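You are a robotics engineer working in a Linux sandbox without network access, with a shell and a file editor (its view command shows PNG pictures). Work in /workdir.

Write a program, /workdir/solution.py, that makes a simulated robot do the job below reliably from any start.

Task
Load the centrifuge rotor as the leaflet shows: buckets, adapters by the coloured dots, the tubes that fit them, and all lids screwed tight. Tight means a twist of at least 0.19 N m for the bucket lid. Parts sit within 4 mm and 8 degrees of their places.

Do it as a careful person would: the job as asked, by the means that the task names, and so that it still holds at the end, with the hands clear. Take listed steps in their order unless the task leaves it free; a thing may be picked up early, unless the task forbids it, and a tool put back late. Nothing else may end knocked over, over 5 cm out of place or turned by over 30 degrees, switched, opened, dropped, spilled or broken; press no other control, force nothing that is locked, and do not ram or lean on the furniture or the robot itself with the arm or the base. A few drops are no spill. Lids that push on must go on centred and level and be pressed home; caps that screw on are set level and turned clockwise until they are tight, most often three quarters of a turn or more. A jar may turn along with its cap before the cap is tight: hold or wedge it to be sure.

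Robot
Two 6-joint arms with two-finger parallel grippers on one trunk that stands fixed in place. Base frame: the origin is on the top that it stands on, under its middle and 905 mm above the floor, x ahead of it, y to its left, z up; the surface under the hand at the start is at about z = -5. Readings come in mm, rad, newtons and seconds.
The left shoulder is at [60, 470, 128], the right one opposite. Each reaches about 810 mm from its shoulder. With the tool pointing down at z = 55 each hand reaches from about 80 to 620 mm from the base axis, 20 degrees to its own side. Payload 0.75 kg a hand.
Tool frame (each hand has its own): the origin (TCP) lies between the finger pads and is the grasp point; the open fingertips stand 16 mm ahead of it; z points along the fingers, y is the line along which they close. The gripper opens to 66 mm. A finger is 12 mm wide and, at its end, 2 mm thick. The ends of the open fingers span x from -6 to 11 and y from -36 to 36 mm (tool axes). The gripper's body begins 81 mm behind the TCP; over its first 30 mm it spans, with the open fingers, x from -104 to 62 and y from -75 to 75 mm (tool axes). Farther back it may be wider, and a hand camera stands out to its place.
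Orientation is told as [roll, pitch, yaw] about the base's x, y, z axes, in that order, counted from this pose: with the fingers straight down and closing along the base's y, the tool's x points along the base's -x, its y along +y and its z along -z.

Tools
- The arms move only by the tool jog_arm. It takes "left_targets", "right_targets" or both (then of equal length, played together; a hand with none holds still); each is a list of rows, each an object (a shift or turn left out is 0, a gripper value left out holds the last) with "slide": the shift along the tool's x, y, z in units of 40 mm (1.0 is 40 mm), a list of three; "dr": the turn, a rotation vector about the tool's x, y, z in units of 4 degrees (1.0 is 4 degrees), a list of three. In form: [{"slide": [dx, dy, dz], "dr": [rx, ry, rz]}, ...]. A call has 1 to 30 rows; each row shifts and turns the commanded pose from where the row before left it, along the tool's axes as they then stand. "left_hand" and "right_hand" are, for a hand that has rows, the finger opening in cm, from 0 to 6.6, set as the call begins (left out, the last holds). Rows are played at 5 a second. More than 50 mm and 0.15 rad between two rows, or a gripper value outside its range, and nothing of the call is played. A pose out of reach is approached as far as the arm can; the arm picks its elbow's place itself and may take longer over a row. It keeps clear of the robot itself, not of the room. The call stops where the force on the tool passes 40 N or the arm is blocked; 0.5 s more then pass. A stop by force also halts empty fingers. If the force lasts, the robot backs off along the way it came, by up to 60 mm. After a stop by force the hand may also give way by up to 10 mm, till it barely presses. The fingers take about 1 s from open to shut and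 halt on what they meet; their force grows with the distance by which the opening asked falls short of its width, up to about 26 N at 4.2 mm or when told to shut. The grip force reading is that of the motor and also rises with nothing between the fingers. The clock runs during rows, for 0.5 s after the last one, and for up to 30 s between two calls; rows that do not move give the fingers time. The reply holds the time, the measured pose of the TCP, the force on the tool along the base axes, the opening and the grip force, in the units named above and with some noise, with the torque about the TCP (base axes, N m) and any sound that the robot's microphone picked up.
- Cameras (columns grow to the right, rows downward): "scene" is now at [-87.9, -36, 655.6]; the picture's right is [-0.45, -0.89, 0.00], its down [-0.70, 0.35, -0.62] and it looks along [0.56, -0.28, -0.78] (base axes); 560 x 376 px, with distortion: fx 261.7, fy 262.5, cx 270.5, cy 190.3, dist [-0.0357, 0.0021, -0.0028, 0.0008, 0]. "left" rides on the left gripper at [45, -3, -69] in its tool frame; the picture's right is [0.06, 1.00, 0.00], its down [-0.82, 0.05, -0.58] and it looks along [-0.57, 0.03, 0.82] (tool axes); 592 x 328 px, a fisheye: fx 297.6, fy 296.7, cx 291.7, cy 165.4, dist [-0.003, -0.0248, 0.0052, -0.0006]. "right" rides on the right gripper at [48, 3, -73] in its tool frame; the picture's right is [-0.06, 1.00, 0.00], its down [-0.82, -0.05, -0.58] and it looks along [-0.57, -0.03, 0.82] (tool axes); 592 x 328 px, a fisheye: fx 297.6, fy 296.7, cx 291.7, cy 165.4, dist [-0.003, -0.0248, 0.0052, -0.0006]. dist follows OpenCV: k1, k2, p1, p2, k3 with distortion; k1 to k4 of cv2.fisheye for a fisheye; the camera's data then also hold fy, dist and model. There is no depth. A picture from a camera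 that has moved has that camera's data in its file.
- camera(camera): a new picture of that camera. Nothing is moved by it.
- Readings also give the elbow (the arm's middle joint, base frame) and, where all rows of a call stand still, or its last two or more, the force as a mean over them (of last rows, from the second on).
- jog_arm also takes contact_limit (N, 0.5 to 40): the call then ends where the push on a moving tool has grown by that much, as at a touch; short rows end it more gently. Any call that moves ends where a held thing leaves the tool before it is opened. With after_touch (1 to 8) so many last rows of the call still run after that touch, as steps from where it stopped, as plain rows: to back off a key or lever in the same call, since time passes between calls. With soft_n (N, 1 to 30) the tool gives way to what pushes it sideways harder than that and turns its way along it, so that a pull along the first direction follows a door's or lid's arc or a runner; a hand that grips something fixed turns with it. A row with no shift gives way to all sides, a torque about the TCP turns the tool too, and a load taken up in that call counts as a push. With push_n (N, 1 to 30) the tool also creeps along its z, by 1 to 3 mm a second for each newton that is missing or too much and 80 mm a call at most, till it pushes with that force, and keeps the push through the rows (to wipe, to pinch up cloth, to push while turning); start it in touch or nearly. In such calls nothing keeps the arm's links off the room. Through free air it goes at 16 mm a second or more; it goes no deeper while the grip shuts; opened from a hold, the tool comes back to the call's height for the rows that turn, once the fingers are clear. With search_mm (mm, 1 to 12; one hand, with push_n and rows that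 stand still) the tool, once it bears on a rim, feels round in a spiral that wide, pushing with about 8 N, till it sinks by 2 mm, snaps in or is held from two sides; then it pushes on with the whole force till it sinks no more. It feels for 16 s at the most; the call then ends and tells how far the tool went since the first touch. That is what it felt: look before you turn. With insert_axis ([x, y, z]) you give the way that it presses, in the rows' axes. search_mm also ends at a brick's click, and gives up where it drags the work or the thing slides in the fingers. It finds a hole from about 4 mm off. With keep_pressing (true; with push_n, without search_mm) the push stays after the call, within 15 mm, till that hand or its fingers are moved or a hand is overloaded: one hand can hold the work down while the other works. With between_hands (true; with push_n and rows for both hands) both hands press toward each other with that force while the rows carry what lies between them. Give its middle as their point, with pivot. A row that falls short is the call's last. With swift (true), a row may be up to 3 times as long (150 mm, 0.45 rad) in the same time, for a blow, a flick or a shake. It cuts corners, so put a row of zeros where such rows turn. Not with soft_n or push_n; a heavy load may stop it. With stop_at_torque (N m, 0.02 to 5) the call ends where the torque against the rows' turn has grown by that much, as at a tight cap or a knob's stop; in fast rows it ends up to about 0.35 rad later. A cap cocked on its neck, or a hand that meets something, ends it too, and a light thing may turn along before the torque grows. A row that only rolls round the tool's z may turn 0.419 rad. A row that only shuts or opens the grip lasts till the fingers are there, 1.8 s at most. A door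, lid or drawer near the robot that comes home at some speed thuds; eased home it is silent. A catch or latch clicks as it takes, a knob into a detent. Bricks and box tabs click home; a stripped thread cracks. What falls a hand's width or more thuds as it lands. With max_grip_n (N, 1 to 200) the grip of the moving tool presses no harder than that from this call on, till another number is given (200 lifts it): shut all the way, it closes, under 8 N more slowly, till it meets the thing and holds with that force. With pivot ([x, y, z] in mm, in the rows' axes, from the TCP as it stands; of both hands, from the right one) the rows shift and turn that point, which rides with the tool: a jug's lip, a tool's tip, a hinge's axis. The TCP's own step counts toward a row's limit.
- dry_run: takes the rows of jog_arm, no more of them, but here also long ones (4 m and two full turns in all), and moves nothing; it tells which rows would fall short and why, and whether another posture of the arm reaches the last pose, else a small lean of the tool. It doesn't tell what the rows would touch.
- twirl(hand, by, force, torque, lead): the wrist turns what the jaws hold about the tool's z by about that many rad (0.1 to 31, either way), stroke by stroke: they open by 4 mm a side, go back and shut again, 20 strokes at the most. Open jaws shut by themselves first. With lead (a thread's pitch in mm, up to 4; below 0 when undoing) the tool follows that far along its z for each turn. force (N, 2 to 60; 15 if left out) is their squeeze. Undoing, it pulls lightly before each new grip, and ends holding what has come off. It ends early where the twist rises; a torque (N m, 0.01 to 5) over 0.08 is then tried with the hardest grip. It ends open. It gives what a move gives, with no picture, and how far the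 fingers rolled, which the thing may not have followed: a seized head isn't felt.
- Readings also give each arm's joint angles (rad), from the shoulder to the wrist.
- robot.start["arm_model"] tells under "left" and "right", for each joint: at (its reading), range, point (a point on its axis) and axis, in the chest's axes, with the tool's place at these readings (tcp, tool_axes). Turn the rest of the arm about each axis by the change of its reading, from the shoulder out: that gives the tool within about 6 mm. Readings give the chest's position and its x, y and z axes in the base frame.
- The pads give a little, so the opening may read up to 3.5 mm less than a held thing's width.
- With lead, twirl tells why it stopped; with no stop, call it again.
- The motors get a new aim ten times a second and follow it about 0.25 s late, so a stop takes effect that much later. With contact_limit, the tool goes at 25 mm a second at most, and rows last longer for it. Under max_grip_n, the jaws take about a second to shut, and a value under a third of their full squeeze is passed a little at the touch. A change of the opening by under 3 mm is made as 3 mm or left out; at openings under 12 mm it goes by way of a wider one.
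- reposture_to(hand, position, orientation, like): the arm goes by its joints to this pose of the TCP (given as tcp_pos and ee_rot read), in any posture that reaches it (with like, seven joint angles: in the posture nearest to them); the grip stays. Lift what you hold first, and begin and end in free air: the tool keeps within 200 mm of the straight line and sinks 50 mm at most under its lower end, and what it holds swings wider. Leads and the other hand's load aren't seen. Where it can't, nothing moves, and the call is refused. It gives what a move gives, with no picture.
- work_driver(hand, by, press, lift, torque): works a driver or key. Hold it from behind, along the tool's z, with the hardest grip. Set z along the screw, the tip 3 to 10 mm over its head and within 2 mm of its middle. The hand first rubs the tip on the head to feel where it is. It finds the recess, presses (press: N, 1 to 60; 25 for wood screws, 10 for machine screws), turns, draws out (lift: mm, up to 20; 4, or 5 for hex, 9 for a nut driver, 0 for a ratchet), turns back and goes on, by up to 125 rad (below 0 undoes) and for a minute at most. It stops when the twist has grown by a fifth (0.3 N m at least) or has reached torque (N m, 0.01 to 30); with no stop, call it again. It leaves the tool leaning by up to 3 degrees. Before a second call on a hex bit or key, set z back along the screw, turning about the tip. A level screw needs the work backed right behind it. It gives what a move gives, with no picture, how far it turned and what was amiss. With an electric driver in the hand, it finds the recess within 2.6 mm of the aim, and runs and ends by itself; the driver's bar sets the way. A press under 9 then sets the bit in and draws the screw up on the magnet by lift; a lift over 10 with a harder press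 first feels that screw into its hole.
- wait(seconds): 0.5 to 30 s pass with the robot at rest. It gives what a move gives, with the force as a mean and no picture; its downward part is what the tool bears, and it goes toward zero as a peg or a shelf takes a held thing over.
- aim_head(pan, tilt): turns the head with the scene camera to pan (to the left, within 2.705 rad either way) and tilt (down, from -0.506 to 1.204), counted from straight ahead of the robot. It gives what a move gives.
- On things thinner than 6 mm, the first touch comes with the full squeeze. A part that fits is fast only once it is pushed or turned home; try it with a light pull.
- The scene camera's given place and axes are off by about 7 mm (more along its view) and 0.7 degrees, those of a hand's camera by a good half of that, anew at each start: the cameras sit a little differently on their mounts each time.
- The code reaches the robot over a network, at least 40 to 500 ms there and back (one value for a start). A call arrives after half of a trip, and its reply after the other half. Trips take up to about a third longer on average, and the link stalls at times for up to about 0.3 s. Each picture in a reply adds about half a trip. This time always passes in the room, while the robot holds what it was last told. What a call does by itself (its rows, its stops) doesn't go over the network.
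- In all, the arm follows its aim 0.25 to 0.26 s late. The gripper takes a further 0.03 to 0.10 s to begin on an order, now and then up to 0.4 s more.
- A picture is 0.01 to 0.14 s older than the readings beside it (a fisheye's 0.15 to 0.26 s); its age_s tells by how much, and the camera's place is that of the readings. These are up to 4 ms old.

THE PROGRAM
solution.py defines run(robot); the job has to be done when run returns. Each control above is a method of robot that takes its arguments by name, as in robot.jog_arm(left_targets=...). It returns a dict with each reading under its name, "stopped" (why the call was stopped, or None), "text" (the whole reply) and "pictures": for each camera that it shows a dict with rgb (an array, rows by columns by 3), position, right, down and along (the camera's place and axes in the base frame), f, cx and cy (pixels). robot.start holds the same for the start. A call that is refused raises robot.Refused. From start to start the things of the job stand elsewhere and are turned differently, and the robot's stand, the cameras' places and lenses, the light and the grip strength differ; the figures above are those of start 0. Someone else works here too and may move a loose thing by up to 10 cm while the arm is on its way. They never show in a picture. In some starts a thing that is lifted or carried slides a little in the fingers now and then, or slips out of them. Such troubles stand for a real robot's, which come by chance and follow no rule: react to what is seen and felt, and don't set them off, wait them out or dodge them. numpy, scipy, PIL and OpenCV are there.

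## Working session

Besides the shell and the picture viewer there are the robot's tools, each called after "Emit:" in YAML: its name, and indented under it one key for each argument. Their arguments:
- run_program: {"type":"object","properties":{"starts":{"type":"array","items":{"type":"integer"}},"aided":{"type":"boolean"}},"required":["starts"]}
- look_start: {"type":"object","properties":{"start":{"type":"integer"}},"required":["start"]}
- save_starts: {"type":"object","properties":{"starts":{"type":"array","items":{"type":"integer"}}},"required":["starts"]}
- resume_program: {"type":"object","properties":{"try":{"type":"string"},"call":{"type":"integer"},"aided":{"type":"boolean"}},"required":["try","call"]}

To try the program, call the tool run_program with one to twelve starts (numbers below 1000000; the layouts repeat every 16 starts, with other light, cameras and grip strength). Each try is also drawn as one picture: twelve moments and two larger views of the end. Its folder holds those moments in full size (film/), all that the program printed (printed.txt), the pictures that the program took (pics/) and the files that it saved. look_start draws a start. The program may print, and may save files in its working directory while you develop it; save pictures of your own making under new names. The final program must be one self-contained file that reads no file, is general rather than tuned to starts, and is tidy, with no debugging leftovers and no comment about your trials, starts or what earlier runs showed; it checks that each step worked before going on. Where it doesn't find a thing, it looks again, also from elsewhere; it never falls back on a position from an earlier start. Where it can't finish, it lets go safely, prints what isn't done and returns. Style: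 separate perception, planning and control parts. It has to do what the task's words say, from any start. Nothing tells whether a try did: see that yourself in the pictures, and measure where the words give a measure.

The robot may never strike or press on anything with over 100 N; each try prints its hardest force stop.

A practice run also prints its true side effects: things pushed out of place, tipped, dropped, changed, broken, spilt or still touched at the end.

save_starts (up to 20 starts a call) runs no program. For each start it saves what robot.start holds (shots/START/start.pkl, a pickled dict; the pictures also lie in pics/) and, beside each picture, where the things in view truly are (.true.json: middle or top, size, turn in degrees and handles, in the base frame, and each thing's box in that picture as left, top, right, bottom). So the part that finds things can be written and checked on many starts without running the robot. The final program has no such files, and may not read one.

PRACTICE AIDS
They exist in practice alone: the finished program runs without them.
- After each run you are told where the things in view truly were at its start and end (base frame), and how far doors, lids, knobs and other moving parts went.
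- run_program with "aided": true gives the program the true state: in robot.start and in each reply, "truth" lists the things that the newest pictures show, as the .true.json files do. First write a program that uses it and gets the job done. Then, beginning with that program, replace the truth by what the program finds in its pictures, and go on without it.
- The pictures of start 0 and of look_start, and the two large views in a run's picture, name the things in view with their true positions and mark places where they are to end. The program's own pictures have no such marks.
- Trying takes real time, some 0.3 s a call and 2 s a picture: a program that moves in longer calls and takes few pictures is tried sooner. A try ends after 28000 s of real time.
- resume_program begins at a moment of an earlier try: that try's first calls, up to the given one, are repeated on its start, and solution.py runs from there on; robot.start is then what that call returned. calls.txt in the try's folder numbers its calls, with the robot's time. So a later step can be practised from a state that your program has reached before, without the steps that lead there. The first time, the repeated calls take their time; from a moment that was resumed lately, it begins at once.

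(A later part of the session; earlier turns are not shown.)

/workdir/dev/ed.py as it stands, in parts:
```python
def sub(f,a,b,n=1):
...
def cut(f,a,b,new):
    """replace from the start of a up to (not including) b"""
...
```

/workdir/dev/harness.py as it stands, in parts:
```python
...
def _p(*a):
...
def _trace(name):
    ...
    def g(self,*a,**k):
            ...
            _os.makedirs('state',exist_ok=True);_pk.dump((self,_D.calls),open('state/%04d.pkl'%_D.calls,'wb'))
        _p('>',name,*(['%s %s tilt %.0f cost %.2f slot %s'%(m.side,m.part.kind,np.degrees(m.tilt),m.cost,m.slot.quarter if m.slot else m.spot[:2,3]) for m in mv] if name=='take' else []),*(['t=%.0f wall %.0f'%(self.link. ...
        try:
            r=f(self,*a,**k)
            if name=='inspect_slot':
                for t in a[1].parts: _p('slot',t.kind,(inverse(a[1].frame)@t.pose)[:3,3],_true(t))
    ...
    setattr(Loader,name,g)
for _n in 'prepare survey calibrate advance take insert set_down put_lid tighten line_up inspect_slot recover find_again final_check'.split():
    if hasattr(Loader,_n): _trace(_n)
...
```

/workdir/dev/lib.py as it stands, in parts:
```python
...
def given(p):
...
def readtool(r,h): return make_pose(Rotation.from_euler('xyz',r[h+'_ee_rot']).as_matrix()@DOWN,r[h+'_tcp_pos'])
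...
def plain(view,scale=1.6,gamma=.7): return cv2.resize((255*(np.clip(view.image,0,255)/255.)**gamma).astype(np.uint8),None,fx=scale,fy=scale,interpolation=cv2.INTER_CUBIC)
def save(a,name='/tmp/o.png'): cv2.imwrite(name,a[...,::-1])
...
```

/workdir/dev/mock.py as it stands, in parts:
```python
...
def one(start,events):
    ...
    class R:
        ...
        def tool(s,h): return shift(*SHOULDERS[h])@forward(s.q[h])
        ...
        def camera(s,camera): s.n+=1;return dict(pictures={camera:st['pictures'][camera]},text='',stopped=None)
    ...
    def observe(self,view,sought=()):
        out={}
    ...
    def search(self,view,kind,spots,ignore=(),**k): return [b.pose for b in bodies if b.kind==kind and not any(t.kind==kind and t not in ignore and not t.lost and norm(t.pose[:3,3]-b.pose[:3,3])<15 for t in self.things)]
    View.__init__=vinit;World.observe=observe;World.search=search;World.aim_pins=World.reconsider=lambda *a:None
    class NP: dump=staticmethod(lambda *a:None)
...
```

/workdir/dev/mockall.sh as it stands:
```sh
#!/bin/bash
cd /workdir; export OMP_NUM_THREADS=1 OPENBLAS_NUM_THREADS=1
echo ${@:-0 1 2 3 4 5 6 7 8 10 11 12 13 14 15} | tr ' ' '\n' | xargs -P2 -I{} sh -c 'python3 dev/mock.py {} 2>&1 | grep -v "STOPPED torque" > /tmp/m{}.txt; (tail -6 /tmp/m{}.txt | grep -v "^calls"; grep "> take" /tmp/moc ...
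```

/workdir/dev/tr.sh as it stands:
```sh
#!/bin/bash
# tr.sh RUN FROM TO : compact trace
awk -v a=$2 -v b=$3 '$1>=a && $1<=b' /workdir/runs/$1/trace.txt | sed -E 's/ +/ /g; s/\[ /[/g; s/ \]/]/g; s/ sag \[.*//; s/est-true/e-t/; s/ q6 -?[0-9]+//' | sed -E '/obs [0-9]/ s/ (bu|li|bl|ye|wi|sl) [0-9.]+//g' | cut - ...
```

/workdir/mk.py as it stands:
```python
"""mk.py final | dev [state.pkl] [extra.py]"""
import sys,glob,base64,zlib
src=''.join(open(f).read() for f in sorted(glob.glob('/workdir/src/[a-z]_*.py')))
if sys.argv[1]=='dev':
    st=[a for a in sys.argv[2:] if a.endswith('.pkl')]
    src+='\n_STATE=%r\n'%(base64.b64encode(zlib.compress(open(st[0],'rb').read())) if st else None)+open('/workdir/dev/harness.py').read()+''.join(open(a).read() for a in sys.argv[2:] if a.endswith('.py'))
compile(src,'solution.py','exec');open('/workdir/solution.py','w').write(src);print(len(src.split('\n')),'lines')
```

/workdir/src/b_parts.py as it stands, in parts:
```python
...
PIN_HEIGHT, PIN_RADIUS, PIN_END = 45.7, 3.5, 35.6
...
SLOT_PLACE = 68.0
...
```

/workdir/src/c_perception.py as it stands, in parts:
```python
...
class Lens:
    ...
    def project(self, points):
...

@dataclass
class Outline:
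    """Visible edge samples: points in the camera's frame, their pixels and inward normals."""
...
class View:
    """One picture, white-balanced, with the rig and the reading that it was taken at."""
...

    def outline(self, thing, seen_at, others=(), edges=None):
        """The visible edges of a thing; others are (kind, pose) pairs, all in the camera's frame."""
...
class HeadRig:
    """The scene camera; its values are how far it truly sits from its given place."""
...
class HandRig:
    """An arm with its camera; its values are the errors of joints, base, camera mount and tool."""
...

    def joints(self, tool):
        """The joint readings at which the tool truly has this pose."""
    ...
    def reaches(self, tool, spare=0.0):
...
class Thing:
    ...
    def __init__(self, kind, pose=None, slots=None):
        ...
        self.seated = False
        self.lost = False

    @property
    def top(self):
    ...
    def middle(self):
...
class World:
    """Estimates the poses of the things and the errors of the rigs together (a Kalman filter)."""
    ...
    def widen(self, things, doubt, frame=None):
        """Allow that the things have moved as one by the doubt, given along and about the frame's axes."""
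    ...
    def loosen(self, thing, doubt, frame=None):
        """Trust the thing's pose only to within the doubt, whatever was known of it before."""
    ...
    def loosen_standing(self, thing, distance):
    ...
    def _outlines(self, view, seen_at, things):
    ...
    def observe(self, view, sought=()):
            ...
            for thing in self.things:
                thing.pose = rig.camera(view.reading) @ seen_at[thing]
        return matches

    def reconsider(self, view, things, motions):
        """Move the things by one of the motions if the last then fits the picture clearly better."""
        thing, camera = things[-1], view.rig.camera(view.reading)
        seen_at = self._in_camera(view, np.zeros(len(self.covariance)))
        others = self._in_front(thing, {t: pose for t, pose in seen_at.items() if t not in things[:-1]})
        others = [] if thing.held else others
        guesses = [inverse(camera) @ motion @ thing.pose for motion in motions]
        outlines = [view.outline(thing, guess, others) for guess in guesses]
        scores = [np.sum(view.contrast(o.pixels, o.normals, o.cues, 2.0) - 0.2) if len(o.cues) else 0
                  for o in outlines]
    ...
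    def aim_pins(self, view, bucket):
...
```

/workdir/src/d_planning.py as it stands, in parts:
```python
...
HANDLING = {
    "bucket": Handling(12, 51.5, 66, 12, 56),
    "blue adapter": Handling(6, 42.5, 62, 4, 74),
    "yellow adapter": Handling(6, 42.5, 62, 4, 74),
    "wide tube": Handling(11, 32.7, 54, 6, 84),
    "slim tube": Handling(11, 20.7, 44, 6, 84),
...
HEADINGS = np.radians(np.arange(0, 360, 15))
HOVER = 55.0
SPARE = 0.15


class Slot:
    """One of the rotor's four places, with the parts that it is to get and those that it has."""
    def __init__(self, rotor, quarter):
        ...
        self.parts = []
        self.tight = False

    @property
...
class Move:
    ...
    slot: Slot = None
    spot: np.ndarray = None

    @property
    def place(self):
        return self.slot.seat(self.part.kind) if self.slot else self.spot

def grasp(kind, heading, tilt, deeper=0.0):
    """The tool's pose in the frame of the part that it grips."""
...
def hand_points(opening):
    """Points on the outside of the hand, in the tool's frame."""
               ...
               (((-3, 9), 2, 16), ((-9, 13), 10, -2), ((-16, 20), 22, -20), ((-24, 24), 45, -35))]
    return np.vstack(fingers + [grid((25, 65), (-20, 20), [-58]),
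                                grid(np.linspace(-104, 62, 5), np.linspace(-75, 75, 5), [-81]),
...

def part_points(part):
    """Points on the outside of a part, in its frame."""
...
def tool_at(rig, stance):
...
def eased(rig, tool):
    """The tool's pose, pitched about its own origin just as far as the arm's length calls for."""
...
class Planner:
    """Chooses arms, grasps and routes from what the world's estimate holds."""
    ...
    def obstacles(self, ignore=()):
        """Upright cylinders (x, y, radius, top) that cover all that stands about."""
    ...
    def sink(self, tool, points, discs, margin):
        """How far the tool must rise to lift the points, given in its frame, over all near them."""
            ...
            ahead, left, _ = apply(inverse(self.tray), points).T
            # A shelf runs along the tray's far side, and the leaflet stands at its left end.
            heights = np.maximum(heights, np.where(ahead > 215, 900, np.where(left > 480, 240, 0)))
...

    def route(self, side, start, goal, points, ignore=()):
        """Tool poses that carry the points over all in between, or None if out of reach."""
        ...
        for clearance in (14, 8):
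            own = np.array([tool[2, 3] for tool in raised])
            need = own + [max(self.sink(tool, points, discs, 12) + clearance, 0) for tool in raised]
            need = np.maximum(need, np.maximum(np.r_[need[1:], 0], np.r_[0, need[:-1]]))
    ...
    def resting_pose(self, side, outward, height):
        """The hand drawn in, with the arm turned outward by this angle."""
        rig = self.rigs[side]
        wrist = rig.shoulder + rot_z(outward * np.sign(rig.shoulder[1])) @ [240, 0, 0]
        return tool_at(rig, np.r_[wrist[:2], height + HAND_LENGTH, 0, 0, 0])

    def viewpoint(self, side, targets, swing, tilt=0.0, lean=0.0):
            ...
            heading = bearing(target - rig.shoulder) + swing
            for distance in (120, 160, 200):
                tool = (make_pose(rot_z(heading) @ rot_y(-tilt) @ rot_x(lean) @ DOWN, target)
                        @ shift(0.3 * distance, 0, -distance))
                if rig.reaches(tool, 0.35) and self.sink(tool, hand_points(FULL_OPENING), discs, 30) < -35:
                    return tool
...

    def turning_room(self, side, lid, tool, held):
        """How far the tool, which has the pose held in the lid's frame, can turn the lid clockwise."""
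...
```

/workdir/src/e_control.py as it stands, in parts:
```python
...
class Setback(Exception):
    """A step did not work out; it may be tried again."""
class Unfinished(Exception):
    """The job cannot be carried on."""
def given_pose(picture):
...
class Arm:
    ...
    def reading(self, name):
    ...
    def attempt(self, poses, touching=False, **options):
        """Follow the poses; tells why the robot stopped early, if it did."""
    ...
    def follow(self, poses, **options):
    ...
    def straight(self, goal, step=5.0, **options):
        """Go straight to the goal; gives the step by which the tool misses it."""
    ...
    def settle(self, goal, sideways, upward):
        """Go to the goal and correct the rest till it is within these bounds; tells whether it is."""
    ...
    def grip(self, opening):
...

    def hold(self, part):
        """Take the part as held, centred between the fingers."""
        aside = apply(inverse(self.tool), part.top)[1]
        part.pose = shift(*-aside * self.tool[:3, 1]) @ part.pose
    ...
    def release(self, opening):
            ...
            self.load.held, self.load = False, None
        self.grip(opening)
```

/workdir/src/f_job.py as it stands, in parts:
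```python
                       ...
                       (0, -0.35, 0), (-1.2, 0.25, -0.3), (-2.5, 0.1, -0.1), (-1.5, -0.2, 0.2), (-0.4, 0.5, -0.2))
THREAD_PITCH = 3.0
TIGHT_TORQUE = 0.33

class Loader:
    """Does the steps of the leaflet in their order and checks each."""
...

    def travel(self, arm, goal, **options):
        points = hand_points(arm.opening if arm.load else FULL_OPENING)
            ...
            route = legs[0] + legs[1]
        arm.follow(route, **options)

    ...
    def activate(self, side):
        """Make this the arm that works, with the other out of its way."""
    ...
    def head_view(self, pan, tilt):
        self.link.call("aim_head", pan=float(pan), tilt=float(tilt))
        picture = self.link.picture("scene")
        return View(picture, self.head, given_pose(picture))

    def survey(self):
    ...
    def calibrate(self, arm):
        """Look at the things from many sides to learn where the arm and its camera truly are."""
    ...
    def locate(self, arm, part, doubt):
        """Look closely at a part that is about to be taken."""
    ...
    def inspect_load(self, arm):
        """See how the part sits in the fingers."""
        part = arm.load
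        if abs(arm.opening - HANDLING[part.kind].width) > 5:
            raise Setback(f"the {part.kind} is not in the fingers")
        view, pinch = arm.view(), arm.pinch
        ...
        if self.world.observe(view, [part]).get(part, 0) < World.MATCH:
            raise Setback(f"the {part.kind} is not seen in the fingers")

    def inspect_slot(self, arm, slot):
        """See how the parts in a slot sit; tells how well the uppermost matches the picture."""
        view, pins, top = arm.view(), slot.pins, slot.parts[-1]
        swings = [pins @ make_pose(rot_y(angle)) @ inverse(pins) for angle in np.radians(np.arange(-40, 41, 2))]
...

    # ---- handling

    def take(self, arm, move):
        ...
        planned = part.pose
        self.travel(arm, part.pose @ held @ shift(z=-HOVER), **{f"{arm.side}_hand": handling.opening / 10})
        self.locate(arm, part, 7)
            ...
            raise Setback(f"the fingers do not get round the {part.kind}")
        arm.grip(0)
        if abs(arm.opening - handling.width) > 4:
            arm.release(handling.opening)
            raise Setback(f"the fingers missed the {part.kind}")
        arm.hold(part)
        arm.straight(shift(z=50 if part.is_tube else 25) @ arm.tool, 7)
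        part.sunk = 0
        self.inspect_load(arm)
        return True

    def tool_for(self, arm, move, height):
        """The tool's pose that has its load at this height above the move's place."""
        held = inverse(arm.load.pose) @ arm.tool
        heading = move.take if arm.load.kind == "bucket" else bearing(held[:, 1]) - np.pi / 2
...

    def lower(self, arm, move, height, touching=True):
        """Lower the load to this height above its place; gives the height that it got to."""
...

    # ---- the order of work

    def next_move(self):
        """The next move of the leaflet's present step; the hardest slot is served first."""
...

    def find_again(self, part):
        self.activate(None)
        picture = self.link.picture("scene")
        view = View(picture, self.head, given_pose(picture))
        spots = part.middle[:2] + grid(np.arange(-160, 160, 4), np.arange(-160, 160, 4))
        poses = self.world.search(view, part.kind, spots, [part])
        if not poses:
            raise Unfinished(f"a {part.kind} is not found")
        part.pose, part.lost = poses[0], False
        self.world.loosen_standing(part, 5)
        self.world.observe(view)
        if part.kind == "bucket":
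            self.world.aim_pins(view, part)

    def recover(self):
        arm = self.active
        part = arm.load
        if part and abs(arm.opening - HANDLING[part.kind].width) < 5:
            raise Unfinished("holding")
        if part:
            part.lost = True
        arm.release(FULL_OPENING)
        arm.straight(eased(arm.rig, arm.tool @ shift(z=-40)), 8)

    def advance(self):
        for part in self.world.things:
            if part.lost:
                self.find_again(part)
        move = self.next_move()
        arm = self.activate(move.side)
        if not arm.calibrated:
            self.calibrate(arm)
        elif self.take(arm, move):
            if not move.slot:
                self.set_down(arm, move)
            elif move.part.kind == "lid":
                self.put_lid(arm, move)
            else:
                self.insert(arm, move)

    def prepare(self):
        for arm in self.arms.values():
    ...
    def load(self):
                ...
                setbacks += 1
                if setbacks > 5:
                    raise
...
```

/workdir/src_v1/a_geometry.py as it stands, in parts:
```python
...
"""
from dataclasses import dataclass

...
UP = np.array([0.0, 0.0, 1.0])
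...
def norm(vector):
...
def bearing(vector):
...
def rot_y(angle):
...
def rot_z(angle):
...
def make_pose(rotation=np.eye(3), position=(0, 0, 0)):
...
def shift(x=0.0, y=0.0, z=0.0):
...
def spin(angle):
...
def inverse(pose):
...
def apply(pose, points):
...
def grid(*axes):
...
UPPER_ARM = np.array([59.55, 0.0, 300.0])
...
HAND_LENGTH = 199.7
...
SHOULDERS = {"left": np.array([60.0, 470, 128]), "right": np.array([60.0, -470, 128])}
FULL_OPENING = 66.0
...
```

```bash
cd /workdir && dev/tr.sh 015_start4 46 57 | cut -c1-150; cat > /tmp/x.py <<'EOF'

_ro=Planner.route
def _r2(self,side,start,goal,points,ignore=()):
    rig=self.rigs[side];R=HandRig.reaches;bad=[]
    def rr(s,tool,spare=0):
        ok=R(s,tool,spare)
        if not ok: bad.append((tool[:3,3].round(),s.joints(tool).round(2).tolist()))
        return ok
    HandRig.reaches=rr;r=_ro(self,side,start,goal,points,ignore);HandRig.reaches=R
    if not r and _sys._getframe(1).f_code.co_name!='_direct': print('ROUTE',start[:3,3],rig.joints(start).round(2).tolist(),goal[:3,3],rig.joints(goal).round(2).tolist(),bad)
    return r
Planner.route=_r2
EOF
python3 mk.py dev /tmp/x.py; (python3 dev/mock.py 8 | head -3) & (python3 dev/mock.py 10 | head -3); wait
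```

```text
 46 go r 2 [308.1 -329.8 87.3] err [0.8 -0.2 3.8] [0.2 -0.3 -0.1] F [-0.1 0.2 18.8] Tz -0.02 w 51.3 foot 14.4 e-t [-2.2 1.2 3.4] tilt 0.4/0 yaw 1
 48 go r 6 [308.4 -329.5 132.8] err [0.7 0.7 3.6] [0.3 -0.1 0.2] F [1. 2. -8.2] Tz 0.00 w 66.1
 48 > inspect_slot
 49 obs 18 ro 0.98 bu* 0.70
 49 bucket moved [0.5 0.8 0.1] [0.6 -0.5 -0.] at [308.4 -331.8 12.2] e-t [-3. 1.8 1.2] tilt 0.8/0 yaw 1
 49 slot bucket [-1.5 0.5 12.1] e-t [-3. 1.8 1.2] tilt 0.8/0 yaw 1
 49 > advance t=116 wall 122
 49 > take right bucket tilt 0 cost 0.03 slot 1
 50 go r 14 [398.1 -91.3 127.1] err [-0.4 -2.6 -3.] [-0.6 -0.2 -0.] F [-11.9 -14.9 -3.2] Tz 0.03 w 66.1
 51 obs 19 bu* 0.68
 51 bucket moved [-0. -0.3 0.] [0. -0. -5.] at [397.9 -91. 0.1] e-t [-4.1 2. 1.1] tilt 0.0/0 yaw 11
 51 obs 20
 52 go r 4 [399.2 -87.7 107.7] err [0.2 1.6 3.6] [0.2 -0.3 -0.1] F [2.5 2.3 5.9] Tz 0.02 w 66.1
 53 obs 21 bu* 0.66
 53 bucket moved [-0.1 0. 0.] [-0. -0. -1.2] at [397.8 -91. 0.2] e-t [-4.2 2. 1.2] tilt 0.0/0 yaw 1
 53 obs 22
 54 go r 7 [398.8 -89.7 75.4] err [-0.1 -0.4 0.2] [0.3 0.1 -0.2] F [1.7 3.5 5.7] Tz 0.04 w 66.1
 56 go r 4 [398.3 -90.7 98.8] err [-0.3 -0.7 0.1] [0.1 -0.2 0.1] F [0.5 -0.2 -9.4] Tz -0.04 w 51.3 foot 25.3 e-t [-4.2 1.2 1.3] tilt 0.2/0 yaw -0
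 57 obs 23 bu* 0.81
 57 bucket moved [-0.3 0.1 1.3] [0.2 -0. -0.3] at [397.7 -91.6 26.6] e-t [-4.5 1.2 2.6] tilt 0.4/0 yaw -1
 57 > insert
 57 SETBACK there is no free way for the right arm
 57 > recover
 57 SETBACK holding
1718 lines
ROUTE [ 243.3 -624.5  295. ] [-0.7, -0.37, 1.72, -0.0, 1.79, -0.0] [ 289.3 -399.1  295. ] [0.3, -0.37, 1.72, 0.0, 1.79, -0.0] [(array([ 243., -624.,  774.]), [-0.7, 0.08, 0.2, -0.0, 2.87, -0.0])]
ROUTE [ 243.3 -624.5  295. ] [-0.7, -0.37, 1.72, -0.0, 1.79, -0.0] [ 258.1 -334.5  270. ] [0.6, -0.38, 1.82, 0.0, 1.71, 0.0] [(array([ 243., -624.,  774.]), [-0.7, 0.08, 0.2, -0.0, 2.87, -0.0])]
ROUTE [ 258.1 -334.5  270. ] [0.6, -0.38, 1.82, 0.0, 1.71, 0.0] [ 289.3 -399.1  295. ] [0.3, -0.37, 1.72, 0.0, 1.79, -0.0] [(array([ 266., -351.,  774.]), [0.53, 0.08, 0.2, 0.0, 2.87, 0.0])]
ROUTE [ 412.9 -387.4  181.2] [0.1, 0.22, 1.5, 0.23, 1.74, -1.63] [ 358.3 -225.1  170.1] [0.69, 0.34, 1.34, 0.0, 1.81, 0.0] [(array([ 419., -349.,  786.]), [0.22, 0.26, 0.2, 0.65, 2.82, -0.69])]
ROUTE [232.  -96.1 141.4] [1.37, 0.07, 1.87, -0.57, 1.04, 1.07] [295.8  86.6 125.5] [1.21, 0.71, 0.87, -0.14, 1.24, -2.72] [(array([190., -18., 771.]), [1.29, 0.28, 0.2, -0.01, 2.46, -0.59])]
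ROUTE [ 388.  -111.6  128.3] [0.74, 0.69, 0.91, 0.23, 1.81, 0.73] [ 289.3 -399.1  295. ] [0.3, -0.37, 1.72, 0.0, 1.79, -0.0] [(array([ 388., -112.,  820.]), [0.74, 0.35, 0.2, 0.69, 2.79, 1.34])]
```

```bash
cd /workdir && cat > /tmp/g.py <<'EOF'
exec(open('/workdir/dev/lib.py').read())
out=[]
for s in (10,8):
    st=pickle.load(open(f'/workdir/shots/{s}/start.pkl','rb'));p=st['pictures']['scene'];v=View(p,HeadRig(),given(p));a=plain(v,1.7,.55)
    for h in SHOULDERS:
        T=readtool(st,h)
        for P,c in ((grid((-104,62),(-75,75),[-81,-111]),(255,0,0)),(grid((-104,),(-25,25),[-81,-111]),(0,255,0)),(grid((-25,25),(-75,75),[-81]),(0,255,255))):
            for q in v.lens.project(apply(inverse(given(p))@T,P)): cv2.circle(a,tuple((q*1.7).astype(int).tolist()),2,c,-1)
    out.append(a)
save(np.hstack(out))
EOF
python3 /tmp/g.py
```

```text
(no output)
```

View /tmp/o.png

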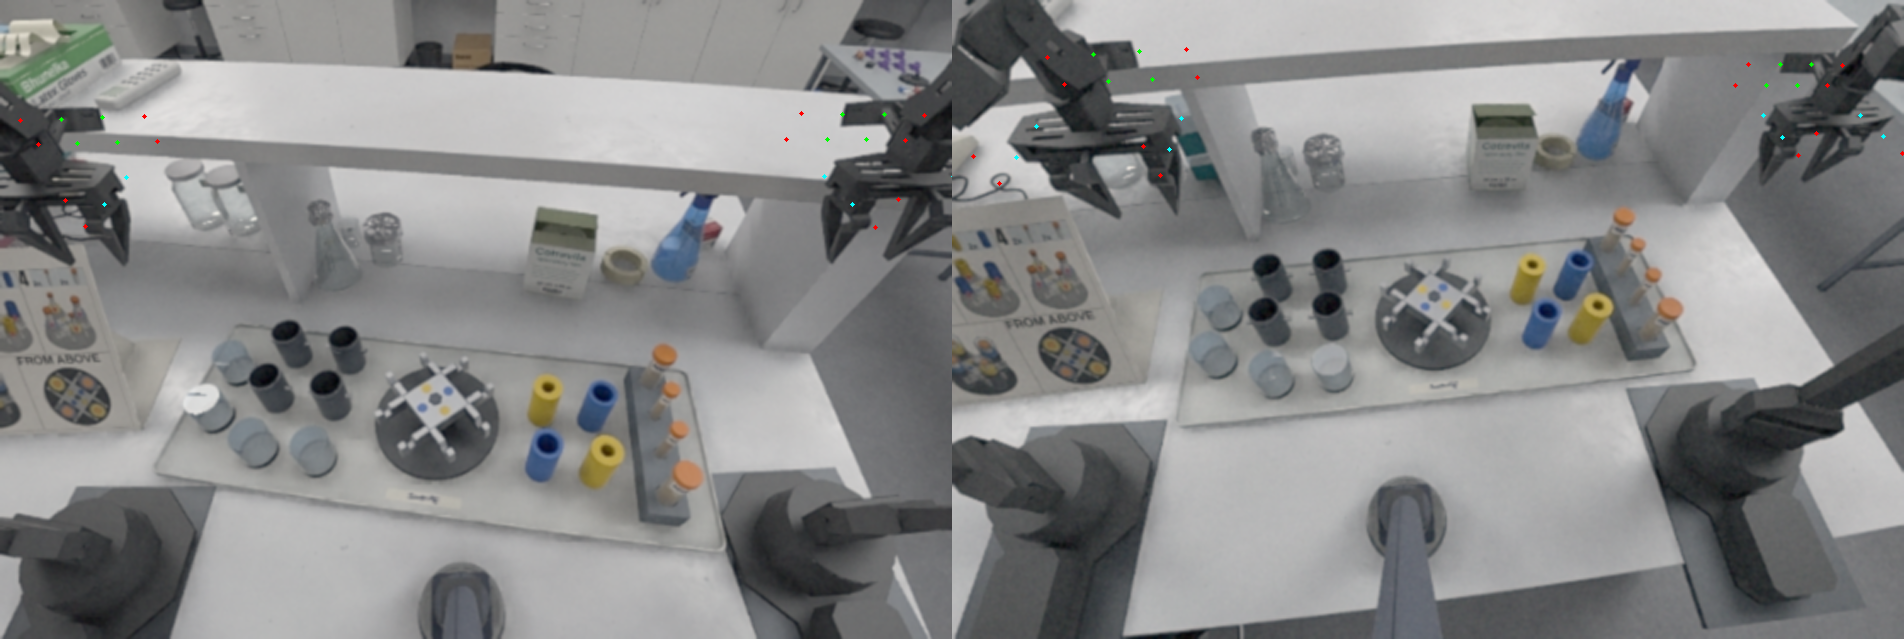

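```bash
cd /workdir && cat > /tmp/e2.py <<'EOF'
exec(open('/workdir/dev/ed.py').read())
cut('d','    return np.vstack(fingers + [grid((25, 65)','def part_points','''    camera = grid((25, 65), (-20, 20), (-58, -100))
    rail = grid((-35, 0, 35), np.linspace(-78, 78, 5), (-75, -130))
    bracket = grid((-70, -108), (-32, 32), (-81, -140))
    return np.vstack(fingers + [camera, rail, bracket])


''')
sub('d','SPARE = 0.15\n','''SPARE = 0.15
SHELF_AHEAD = 215.0     # of the rotor; a shelf runs along the tray's far side
LEAFLET_LEFT, LEAFLET_TOP = 480.0, 240.0
''')
cut('d','            # A shelf runs along','    def route','''            heights = np.maximum(heights, np.where(ahead > SHELF_AHEAD, np.inf, LEAFLET_TOP * (left > LEAFLET_LEFT)))
        return np.max(heights - points[:, 2])

    def off_shelf(self, tool, points):
        """The tool's pose, drawn back as far as is needed to keep the points off the shelf."""
        if self.tray is None:
            return tool
        excess = max(apply(inverse(self.tray) @ tool, points)[:, 0].max() - SHELF_AHEAD + 1, 0)
        return shift(*-excess * self.tray[:3, 0]) @ tool

''')
sub('d','''            own = np.array([tool[2, 3] for tool in raised])
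''','''            raised = [self.off_shelf(tool, points) for tool in raised]
            own = np.array([tool[2, 3] for tool in raised])
''')
sub('d','''        return tool_at(rig, np.r_[wrist[:2], height + HAND_LENGTH, 0, 0, 0])''','''        tool = tool_at(rig, np.r_[wrist[:2], height + HAND_LENGTH, 0, 0, 0])
        return self.off_shelf(tool, hand_points(FULL_OPENING))''')
EOF
python3 /tmp/e2.py; cat > /tmp/g.py <<'EOF'
exec(open('/workdir/dev/lib.py').read())
for s in [0,1,2,3,4,5,6,7,8,10,11,12,13,14,15]:
    B=pickle.load(open(f'/tmp/mock{s}/truth.pkl','rb'));tray=B[0][1]@spin(-np.pi/4);st=pickle.load(open(f'/workdir/shots/{s}/start.pkl','rb'))
    rigs={h:HandRig(SHOULDERS[h],np.eye(4)) for h in SHOULDERS};P=Planner(None,rigs);o=[]
    for h in rigs:
        u=lambda T:int(apply(inverse(tray)@T,hand_points(66))[:,0].max())
        o+=[h[0],u(readtool(st,h))]+[u(P.resting_pose(h,a,295)) for a in(-.3,.2,.7)]+[apply(inverse(tray),P.resting_pose(h,.7,295)[:3,3])[:2].round()]
    print(s,tray[:2,3].round(),round(np.degrees(bearing(tray[:,0]))),*o)
EOF
python3 /tmp/g.py
```

```text
0 [ 315. -250.] 5 l 173 143 158 112 [  5. 878.] r 134 73 69 -4 [-104. -367.]
1 [ 317. -194.] 8 l 161 166 187 150 [ 42. 821.] r 143 56 46 -36 [-132. -416.]
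2 [ 351. -241.] 7 l 139 128 147 107 [ -1. 872.] r 97 31 23 -56 [-153. -368.]
3 [ 332. -338.] 7 l 113 159 178 137 [ 30. 966.] r 159 62 54 -25 [-122. -274.]
4 [ 346. -278.] 11 l 180 183 209 181 [ 71. 906.] r 124 31 15 -74 [-167. -321.]
5 [329. -52.] 4 l 127 104 117 68 [-38. 681.] r 148 48 46 -25 [-125. -566.]
6 [305.  45.] -8 l 84 46 36 -45 [-142.  566.] r 179 157 177 140 [  32. -671.]
7 [ 304. -253.] 4 l 105 143 156 107 [  1. 879.] r 128 87 85 13 [ -86. -367.]
8 [318. -66.] 2 l 115 100 109 54 [-50. 693.] r 178 72 74 7 [ -94. -556.]
10 [268.  32.] -9 l 111 74 62 -22 [-117.  581.] r 222 199 221 187 [  78. -653.]
11 [ 322. -283.] 0 l 137 79 85 24 [-78. 908.] r 78 79 85 24 [ -78. -342.]
12 [ 334. -238.] 11 l 178 187 213 185 [ 75. 864.] r 104 35 20 -70 [-163. -362.]
13 [ 298. -325.] 8 l 150 203 224 187 [ 79. 948.] r 189 93 83 0 [ -95. -289.]
14 [ 311. -245.] 3 l 162 124 135 83 [-22. 872.] r 122 82 82 13 [ -87. -376.]
15 [ 339. -232.] 10 l 165 171 196 164 [ 55. 860.] r 124 33 20 -67 [-162. -370.]
```

```bash
cd /workdir && cat > /tmp/e3.py <<'EOF'
exec(open('/workdir/dev/ed.py').read())
sub('a','from dataclasses import dataclass','from dataclasses import dataclass, field')
# ---- perception
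sub('c','''    def outline(self, thing''','''    def blank(self, balls):
        """Leave out the part of the picture that balls (x, y, z, radius) cover."""
        points = apply(inverse(self.rig.camera(self.reading)), balls[:, :3])
        sizes = self.lens.focal[0] * balls[:, 3] * norm(points) / np.maximum(points[:, 2], 1) ** 2
        for pixel, size, depth in zip(self.lens.project(points), sizes, points[:, 2]):
            if depth > 150:
                cv2.circle(self.usable, (int(pixel[0]), int(pixel[1])), int(size), 0, -1)

    def outline(self, thing''')
sub('c','''    def joints(self, tool):''','''    def body(self, joints):
        """Balls (x, y, z, radius) that cover the arm."""
        tool = self.tool(joints)
        knots = [(*self.shoulder, 70), (*(self.shoulder + rot_z(joints[0]) @ rot_y(joints[1]) @ UPPER_ARM), 70),
                 (*apply(tool, -UP * HAND_LENGTH), 55), (*apply(tool, (-15, 0, -100)), 95), (*tool[:3, 3], 45)]
        return np.vstack(np.linspace(knots[:-1], knots[1:], 8))

    def joints(self, tool):''')
sub('c','''        self.lost = False
''','''        self.lost = False
        self.misses = 0     # pictures in a row that should have shown it and did not
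''')
sub('c','''                thing.pose = rig.camera(view.reading) @ seen_at[thing]
        return matches
''','''                thing.pose = rig.camera(view.reading) @ seen_at[thing]
            self._count_misses(view, seen_at, matches)
        return matches

    def _count_misses(self, view, seen_at, matches):
        for thing, outline in self._outlines(view, seen_at, matches).items():
            if matches[thing] > self.MATCH:
                thing.misses = 0
            elif matches[thing] < 0.2 and len(outline.cues) > 55 and not (thing.held or thing.seated):
                thing.misses += 1
                thing.lost |= thing.misses > 1
''')
# ---- planning
sub('d','[240, 0, 0]','[190, 0, 0]')
sub('d','SPARE = 0.15\n','SPARE = 0.15\nTHREAD_PITCH = 3.0\nTURN_STEP = 0.025\n')
cut('d','        self.tight = False\n','@dataclass\nclass Move','''        self.turned = 0.0
        self.tight = False

    @property
    def frame(self):
        return self.rotor.pose @ spin(self.quarter * np.pi / 2) @ shift(SLOT_PLACE)

    @property
    def pins(self):
        """The frame whose y axis the bucket swings about."""
        return make_pose(self.frame[:3, :3], apply(self.parts[0].pose, UP * PIN_HEIGHT))

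    @property
    def swing(self):
        top = apply(inverse(self.pins), self.parts[-1].top)
        return np.arctan2(top[0], top[2])

    def swung(self, angle):
        """The motion of a swing by this angle."""
        return self.pins @ make_pose(rot_y(angle)) @ inverse(self.pins)

    def seat(self, kind):
        """Where a part of this kind is to sit: upright, under the mouth of what carries it."""
        level, below = self.kinds.index(kind), self.frame
        if level:
            carrier = self.parts[level == 2]
            below = make_pose(below[:3, :3], carrier.top - UP * carrier.shape.height)
        screwed = THREAD_PITCH * self.turned / (2 * np.pi) * (kind == "lid")
        return below @ shift(z=HANDLING[kind].seat - screwed)


''')
sub('d','''    spot: np.ndarray = None
''','''    spot: np.ndarray = None
    tweak: np.ndarray = field(default_factory=shift)    # tried where the part does not go in as aimed
''')
sub('d','return self.slot.seat(self.part.kind) if self.slot else self.spot','return (self.slot.seat(self.part.kind) if self.slot else self.spot) @ self.tweak')
cut('d','    def turning_room',None,'''    def helix(self, side, lid, tool, step):
        """Tool poses, a step apart, that screw the gripped lid down for as long as there is room."""
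        rig, discs, points = self.rigs[side], self.obstacles([lid]), hand_points(FULL_OPENING)
        axis = shift(*apply(lid.pose, UP * (lid.shape.height - 12)))
        poses, roll = [], -np.inf
        for angle in np.arange(0, 2 * np.pi, step):
            pose = axis @ shift(z=-THREAD_PITCH * angle / (2 * np.pi)) @ spin(-angle) @ inverse(axis) @ tool
            before, roll = roll, rig.joints(pose)[5]
            if roll < before or not rig.reaches(pose) or self.sink(pose, points, discs, 3) > 0:
                break
            poses.append(pose)
        return poses

    def stroke(self, lid, sides):
        """The arm and the grasp that can turn the seated lid far while leaning least, or None."""
        for deeper, tilt in ((0, 0), (8, 0), (8, 0.06), (4, 0.12), (0, 0.2), (-6, 0.3)):
            for side in sides:
                grasps = [grasp("lid", heading, tilt, deeper) for heading in HEADINGS]
                grasps = [held for held in grasps if self.rigs[side].reaches(lid.pose @ held, 0.06)]
                rooms = [len(self.helix(side, lid, lid.pose @ held, 0.2)) for held in grasps]
                if max(rooms, default=0) > 6:
                    return side, grasps[np.argmax(rooms)]
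        return None


''')
sub('d','''            for distance in (120, 160, 200):''','''            for distance in (120, 160, 200, 250):''')
sub('d','rig.reaches(tool, 0.35) and','rig.reaches(tool, 0.2) and')
# ---- control
sub('e','''    def hold(self, part):
        """Take the part as held, centred between the fingers."""
''','''    def has_hold_of(self, part):
        return abs(self.opening - HANDLING[part.kind].width) < 4.5

    def hold(self, part):
        """Shut the fingers on the part, which centres it between them."""
        self.grip(0)
        if not self.has_hold_of(part):
            self.grip(HANDLING[part.kind].opening)
            raise Setback(f"the fingers missed the {part.kind}")
''')
sub('e','''        self.grip(opening)


''','''        self.grip(opening)

    def back_off(self, distance):
        self.straight(eased(self.rig, self.tool @ shift(z=-distance)), 8)


''')
# ---- job
cut('f','THREAD_PITCH = 3.0','class Loader','''TIGHT_TORQUE = 0.36     # as read, with the wrist's friction in it
LEAST_TURN = 1.5 * np.pi
SIDESTEPS = (shift(y=1.5), shift(y=-1.5), shift(x=1.5), shift(x=-1.5))


''')
sub('f','''        picture = self.link.picture("scene")
        return View(picture, self.head, given_pose(picture))
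''','''        return self.scene_view()

    def scene_view(self):
        picture = self.link.picture("scene")
        view = View(picture, self.head, given_pose(picture))
        for arm in self.arms.values():
            view.blank(arm.rig.body(arm.joints)) if arm is self.active else None
        return view
''')
sub('f','''        if abs(arm.opening - HANDLING[part.kind].width) > 5:
            raise Setback(f"the {part.kind} is not in''','''        if not arm.has_hold_of(part):
            raise Setback(f"the {part.kind} is not in''')
sub('f','''            raise Setback(f"the {part.kind} is not seen in the fingers")
''','''            raise Setback(f"the {part.kind} is not seen in the fingers")
        return view
''')
cut('f','        view, pins, top = arm.view(), slot.pins','    # ---- handling','''        view, top = arm.view(), slot.parts[-1]
        loaded = [slot.rotor] + [thing for thing in self.world.things if thing.seated]
        self.world.widen(loaded, np.array([0.1, 0.1, 0, 0, 0, 0.001]) * (10 if top.kind == "lid" else 1))
        self.world.reconsider(view, slot.parts, [slot.swung(angle) for angle in np.radians(np.arange(-40, 41, 2))])
        self.world.widen(slot.parts, [0.6, 0.8, 0.3, 0.004, 0.012, 0.01], slot.pins)
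        return self.world.observe(view, [top]).get(top, 0)

''')
cut('f','        arm.grip(0)\n        if abs(arm.opening - handling.width)','    def tool_for','''        arm.hold(part)
        arm.straight(shift(z=50 if part.is_tube else 25) @ arm.tool, 7)
        part.sunk = 0
        view = self.inspect_load(arm)
        if part.kind == "bucket":
            self.world.aim_pins(view, part)
        return True

''')
cut('f','    def lower(self','    # ---- the order of work','''    def lower(self, arm, move, height):
        """Lower the load to this height above its place; tells whether it got there unhindered."""
        arm.straight(self.tool_for(arm, move, height), touching=True)
        short = (inverse(move.place) @ arm.load.pose)[2, 3] - max(height, 0)
        if height < 0:
            return short < min(0.7 * HANDLING[arm.load.kind].mouth, 5)
        return short < (1.5 if arm.reading("wrist_force")[2] > 12 else 3.5)

    def line_up(self, arm, move, high, low):
        """Come down from the one height to the other till the load hangs right above its place."""
        for tolerance in (0.9, 1.2, 1.6, 2.2):
            arm.straight(self.tool_for(arm, move, (high + low) / 2))
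            self.inspect_load(arm)
            if move.slot and move.slot.rotor.misses:
                raise Setback("the rotor is not seen where it was")
            arm.straight(self.tool_for(arm, move, low))
            if norm((inverse(move.place) @ arm.load.pose)[:2, 3]) < tolerance:
                return
            arm.straight(self.tool_for(arm, move, high), 7)
        raise Setback(f"the {arm.load.kind} does not come over its place")

    def let_go(self, arm):
        arm.release(HANDLING[arm.load.kind].opening)
        arm.back_off(45)

    def set_down(self, arm, move):
        self.travel(arm, self.tool_for(arm, move, 25))
        self.inspect_load(arm)
        arm.straight(self.tool_for(arm, move, 8))
        self.lower(arm, move, -1)
        move.part.pose = make_pose(rot_z(bearing(move.part.pose[:, 0])), (*move.part.middle[:2], 0))
        self.let_go(arm)
        self.locate(arm, move.part, 3)

    def seat(self, part, slot):
        """Take the part as sitting in the slot, with the play that it has there."""
        place = slot.seat(part.kind)
        part.pose = place @ spin(bearing((inverse(place) @ part.pose)[:, 0]))
        part.seated, part.sunk = True, HANDLING[part.kind].mouth * (part.kind != "lid")
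        self.world.loosen(part, [0.8, 0.8, 0.3, 0.008, 0.008, 0.02], shift(*part.middle))
        if part not in slot.parts:
            slot.parts.append(part)

    def leave(self, arm, slot):
        """Let go of the part in the slot, and see that it stays there."""
        part = arm.load
        self.seat(part, slot)
        self.let_go(arm)
        if self.inspect_slot(arm, slot) < (0.35 if part.kind == "lid" else 0.5):
            raise Setback(f"the {part.kind} is not seen in its place")

    def insert(self, arm, move):
        part, mouth = move.part, HANDLING[move.part.kind].mouth
        if part.kind == "lid":
            heights = (-1, -3)
            self.travel(arm, self.tool_for(arm, move, 68))
            self.inspect_load(arm)
            if not self.lower(arm, move, 45) or not self.lower(arm, move, mouth + 22):
                raise Setback("the lid does not pass over the tube")
        else:
            heights = (mouth - 5, mouth - 15, mouth / 2 - 8, 8, -1.5)
            self.travel(arm, self.tool_for(arm, move, mouth + 22))
        for move.tweak in (shift(),) + (spin(0.14), spin(-0.14)) * (part.kind == "bucket") + SIDESTEPS:
            self.line_up(arm, move, mouth + 22, mouth + 3)
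            if all(self.lower(arm, move, height) for height in heights):
                break
            arm.straight(self.tool_for(arm, move, mouth + 22), 7)
        else:
            raise Setback(f"the {part.kind} does not go in")
        if part.kind == "lid":
            self.screw(arm, move.slot, press=2.5)
        self.leave(arm, move.slot)

    def screw(self, arm, slot, press):
        """Turn the gripped lid clockwise for one stroke, or till it is tight."""
        lid = arm.load
        path = self.planner.helix(arm.side, lid, shift(z=-press) @ arm.tool, TURN_STEP)
        done, wary = 0, 0
        while done < len(path) - 3 and not slot.tight and arm.has_hold_of(lid):
            if wary or arm.twist > TIGHT_TORQUE / 2:
                done, wary = done + 1, max(wary - 1, 0)
                arm.attempt([path[done]], touching=True)
                slot.tight = arm.twist > TIGHT_TORQUE
            else:
                wary = 10 * bool(arm.attempt(path[done + 3:done + 80:3], touching=True, stop_at_torque=0.2))
                done = max(np.argmin([abs(arm.rig.joints(pose)[5] - arm.joints[5]) for pose in path]), done + 1)
        slot.turned += done * TURN_STEP

    def tighten(self, slot):
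        """Grip the slot's lid afresh and turn it on."""
        lid = slot.parts[-1]
        stroke = self.planner.stroke(lid, sorted(self.arms, key=lambda side: self.arms[side] is not self.active))
        if stroke is None:
            raise Unfinished("a lid cannot be reached to turn it")
        arm, held = self.activate(stroke[0]), stroke[1]
        if not arm.calibrated:
            self.calibrate(arm)
        self.travel(arm, eased(arm.rig, lid.pose @ held @ shift(z=-45)), opening=FULL_OPENING)
        self.inspect_slot(arm, slot)
        arm.straight(eased(arm.rig, lid.pose @ held @ shift(z=-25)))
        if not arm.settle(lid.pose @ held, 2.0, 3.0):
            raise Setback("the fingers do not get round the lid")
        arm.hold(lid)
        self.screw(arm, slot, press=1.0)
        self.leave(arm, slot)

''')
sub('f','''    def travel(self, arm, goal, **options):''','''    def travel(self, arm, goal, opening=None):''')
sub('f','''        arm.follow(route, **options)''','''        arm.follow(route, **({f"{arm.side}_hand": opening / 10} if opening else {}))''')
sub('f''','''**{f"{arm.side}_hand": handling.opening / 10})''','handling.opening)')
cut('f','    def find_again','    def prepare','''    def find_again(self, part):
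        self.activate(None)
        view = self.scene_view()
        spots = part.middle[:2] + grid(np.arange(-160, 160, 4), np.arange(-160, 160, 4))
        poses = self.world.search(view, part.kind, spots, [part])
        if not poses:
            raise Unfinished(f"a {part.kind} is not found")
        part.pose, part.lost, part.misses = poses[0], False, 0
        self.world.loosen_standing(part, 5)
        self.world.observe(view)
        if part.kind == "bucket":
            self.world.aim_pins(view, part)

    def recover(self):
        arm = self.active
        part = arm.load
        if part and not part.seated:
            if arm.has_hold_of(part):
                raise Unfinished("holding")
            part.lost = True
        arm.release(arm.opening if part and not part.seated else FULL_OPENING)
        arm.back_off(45)

    def advance(self):
        self.world.observe(self.scene_view())
        for part in self.world.things:
            if part.lost:
                self.find_again(part)
        for slot in self.slots:
            if len(slot.parts) == len(slot.kinds) and not slot.tight:
                return self.tighten(slot)
        move = self.next_move()
        arm = self.activate(move.side)
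        if not arm.calibrated:
            self.calibrate(arm)
        elif self.take(arm, move):
            if move.slot:
                self.insert(arm, move)
            else:
                self.set_down(arm, move)

''')
sub('f','setbacks > 5','setbacks > 8')
sub('/workdir/dev/mock.py','World.aim_pins=World.reconsider','View.blank=World.aim_pins=World.reconsider')
sub('/workdir/dev/harness.py','put_lid tighten','screw tighten')
sub('/workdir/dev/harness.py',"""*(['t=%.0f""","""*([x.kind for x in a if isinstance(x,Thing)]),*(['t=%.0f""")
sub('/workdir/dev/harness.py',"""            if name=='inspect_slot':""","""            if name=='screw': _p('turned %.0f'%np.degrees(a[1].turned),a[1].tight)
            if name=='inspect_slot':""")
EOF
python3 /tmp/e3.py && python3 mk.py dev && time dev/mockall.sh | cut -c1-220
```

```text
1787 lines
start 0 robot s 886 cpu 18 in rotor 16 turns [9.27, 9.27, 9.25, 9.27]
r:bu0>2 r:bu0>0 r:bu0>1 r:bu10>3 r:bl0>0 r:bl0>2 r:ye0>3 r:ye0>1 r:wi0>0 r:wi0>2 r:sl0>3 r:sl0>1 r:li0>3 r:li0>0 r:li10>1 l:li0>[ r:li0>2 
start 1 robot s 973 cpu 24 in rotor 16 turns [9.27, 9.27, 9.27, 9.27]
r:bu0>2 r:bu0>0 r:bu10>1 l:bu0>[ r:bu0>3 r:bl0>2 r:bl0>0 r:ye0>1 r:ye0>3 r:wi0>2 r:wi0>0 r:sl0>1 r:sl0>3 r:li0>0 r:li0>3 l:li0>[ r:li0>2 l:li0>[ r:li0>1 
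start 3 robot s 811 cpu 13 in rotor 16 turns [9.27, 9.27, 9.27, 9.27]
r:bu0>2 r:bu0>0 r:bu0>1 r:bu0>3 r:ye0>3 r:bl0>0 r:bl0>2 r:ye0>1 r:sl0>3 r:sl0>1 r:wi0>0 r:wi0>2 r:li0>2 r:li0>0 r:li0>3 r:li0>1 
start 2 robot s 980 cpu 22 in rotor 16 turns [9.27, 9.27, 9.27, 9.27]
r:bu0>2 r:bu0>0 r:bu0>1 l:bu0>[ r:bu0>3 r:ye0>3 r:bl0>0 r:bl0>2 r:ye0>1 r:sl0>3 r:sl0>1 r:wi0>0 r:wi0>2 r:li0>1 r:li0>2 l:li0>[ r:li0>3 l:li0>[ r:li0>0 
start 4 robot s 828 cpu 16 in rotor 16 turns [9.27, 9.27, 9.27, 9.27]
r:bu0>2 r:bu0>0 r:bu0>1 r:bu5>3 r:ye0>1 r:ye0>3 r:bl0>0 r:bl0>2 r:wi0>0 r:wi0>2 r:sl0>1 r:sl0>3 r:li0>0 r:li0>3 r:li0>2 r:li15>[ r:li0>1 
start 6 robot s 947 cpu 14 in rotor 16 turns [9.27, 9.27, 9.27, 9.27]
l:bu5>3 l:bu0>2 l:bu0>0 l:bu0>1 l:ye25>[ l:bl15>0 l:ye15>3 r:ye0>[ l:ye0>1 r:bl0>2 r:wi35>0 r:sl30>1 r:sl15>3 r:wi10>2 l:li10>3 l:li0>2 l:li0>0 l:li0>1 
start 7 robot s 888 cpu 19 in rotor 16 turns [9.27, 9.27, 9.25, 9.27]
r:bu0>2 r:bu0>0 r:bu0>1 r:bu10>3 r:bl0>0 r:bl0>2 r:ye0>1 r:ye0>3 r:wi0>0 r:wi0>2 r:sl0>1 r:sl0>3 r:li0>3 r:li0>0 r:li10>2 l:li0>[ r:li0>1 
start 5 robot s 1055 cpu 47 in rotor 16 turns [9.25, 9.27, 9.27, 9.27]
l:bu0>[ l:bu-20>2 r:bu15>3 l:bu10>0 l:bu0>1 r:bl15>0 r:bl0>2 r:ye0>1 r:ye0>3 r:wi20>0 r:sl10>1 r:sl5>3 r:wi0>2 r:li15>0 l:li0>[ l:li5>1 r:li20>[ r:li0>2 l:li0>[ r:li20>[ r:li0>3 
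start 10 robot s 906 cpu 11 in rotor 16 turns [9.25, 9.27, 9.25, 9.27]
l:bu5>3 l:bu0>2 l:bu0>0 l:bu0>1 r:ye15>1 l:bl15>0 r:ye0>3 r:bl0>2 r:wi25>0 r:sl25>1 r:sl10>3 r:wi0>2 l:li10>3 l:li0>2 l:li0>0 l:li0>1 
491 the left camera does not see the things where they should be
503 the left camera does not see the things where they should be
515 the left camera does not see the things where they should be
Not done: the left camera does not see the things where they should be
start 11 robot s 971 cpu 21 in rotor 15 turns [9.27, 9.25, 9.25, 0.0]
r:bu0>2 r:bu0>0 r:bu0>1 r:bu10>3 r:bl0>0 r:bl0>2 r:ye0>3 r:ye0>1 r:wi0>0 r:wi0>2 r:sl0>3 r:sl0>1 r:li0>3 r:li0>0 r:li10>1 
start 8 robot s 1049 cpu 36 in rotor 16 turns [9.25, 9.27, 9.27, 9.27]
r:bu-20>3 l:bu0>[ r:bu15>2 l:bu10>0 l:bu0>1 r:bl10>0 r:ye0>1 r:ye0>3 r:bl0>2 r:wi15>0 r:sl5>1 r:wi0>2 r:sl0>3 r:li10>0 l:li0>[ r:li0>2 l:li0>[ r:li0>3 l:li5>1 
start 13 robot s 805 cpu 15 in rotor 16 turns [9.25, 9.27, 9.27, 9.27]
r:bu0>2 r:bu0>0 r:bu0>1 r:bu0>3 r:ye0>1 r:ye0>3 r:bl0>0 r:bl0>2 r:sl0>1 r:sl0>3 r:wi0>0 r:wi0>2 r:li0>3 r:li0>0 r:li0>1 r:li0>2 
start 12 robot s 882 cpu 19 in rotor 16 turns [9.27, 9.25, 9.25, 9.27]
r:bu0>2 r:bu0>0 r:bu0>1 r:bu15>3 r:bl0>2 r:bl0>0 r:ye0>1 r:ye0>3 r:wi0>2 r:wi0>0 r:sl0>1 r:sl0>3 r:li0>2 r:li0>1 r:li10>0 l:li0>[ r:li0>3 
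start 14 robot s 906 cpu 21 in rotor 16 turns [9.27, 9.25, 9.27, 9.27]
r:bu0>2 r:bu0>1 r:bu0>0 r:bu15>3 r:ye0>1 r:bl0>2 r:bl0>0 r:ye0>3 r:wi0>2 r:wi0>0 r:sl0>1 r:sl0>3 r:li0>3 r:li0>0 r:li15>[ r:li0>2 l:li0>[ r:li0>1 
start 15 robot s 900 cpu 22 in rotor 16 turns [9.27, 9.27, 9.27, 9.27]
r:bu0>2 r:bu0>0 r:bu0>1 r:bu15>3 r:ye0>3 r:bl0>2 r:bl0>0 r:ye0>1 r:sl0>3 r:sl0>1 r:wi0>2 r:wi0>0 r:li0>1 r:li0>2 r:li15>[ r:li0>3 l:li0>[ r:li0>0 
real	2m42.868s
user	5m20.396s
sys	0m0.788s
```

```bash
cd /workdir && grep -A14 "> calibrate" /tmp/mock11/trace.txt | tail -15 | cut -c1-110; python3 - <<'EOF'
import pickle,numpy as np
np.set_printoptions(precision=0,suppress=True)
print([(k[:3],p[:2,3]) for k,p in pickle.load(open('/tmp/mock11/truth.pkl','rb'))][:9])
EOF
```

```text
 496      go l 24 [345.  105.5 151.2] err [0.2 0.1 0.6] [-0. -0. -0.] q6 0 F [-0.4 -0.2 -0.4] Tz 0.00 w 66.0
 498      go l 10 [285.1  86.4 125.2] err [ 0.  -0.   0.3] [-0.  0.  0.] q6 -59 F [-0.4 -0.2 -0.4] Tz 0.00 w 6
 500      go l 11 [328.2  98.9 234.5] err [-0.1  0.  -0.1] [ 0. -0. -0.] q6 -83 F [-0.4 -0.2 -0.4] Tz 0.00 w 6
 502      go l 27 [359.8 102.5 153.2] err [-0.1 -0.2  0.2] [-0.1  0.1  0. ] q6 79 F [-0.4 -0.2 -0.4] Tz 0.00 w
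 503      SETBACK the left camera does not see the things where they should be
 503  > recover
 505    go l 6 [347.4 103.3 195.4] err [ 0. -0. -1.] [0.1 0.1 0. ] q6 80 F [-0.4 -0.2 -0.4] Tz 0.00 w 66.0
 505  > advance t=945 wall 20
 506    > calibrate
 507      go l 20 [241.6 413.8 295. ] err [ 0.1 -0.1  0. ] [ 0.  -0.  -0.1] q6 0 F [-0.4 -0.2 -0.4] Tz 0.00 w 
 508      go l 24 [345.  105.4 151.2] err [0.2 0.  0.6] [-0. -0. -0.] q6 0 F [-0.4 -0.2 -0.4] Tz 0.00 w 66.0
 510      go l 10 [285.1  86.4 125.2] err [ 0.  -0.   0.3] [-0.  0.  0.] q6 -59 F [-0.4 -0.2 -0.4] Tz 0.00 w 6
 512      go l 11 [328.2  98.9 234.6] err [-0.1  0.  -0. ] [ 0. -0. -0.] q6 -83 F [-0.4 -0.2 -0.4] Tz 0.00 w 6
 514      go l 27 [359.8 102.5 153.2] err [-0.1 -0.2  0.2] [-0.  0.  0.] q6 79 F [-0.4 -0.2 -0.4] Tz 0.00 w 66
 515      SETBACK the left camera does not see the things where they should be
[('rot', array([ 322., -283.])), ('buc', array([ 322., -113.])), ('buc', array([ 412., -113.])), ('buc', array([322., -13.])), ('buc', array([412., -13.])), ('lid', array([ 232., -113.])), ('lid', array([232., -18.])), ('lid', array([277.,  77.])), ('lid', array([367.,  77.]))]
```

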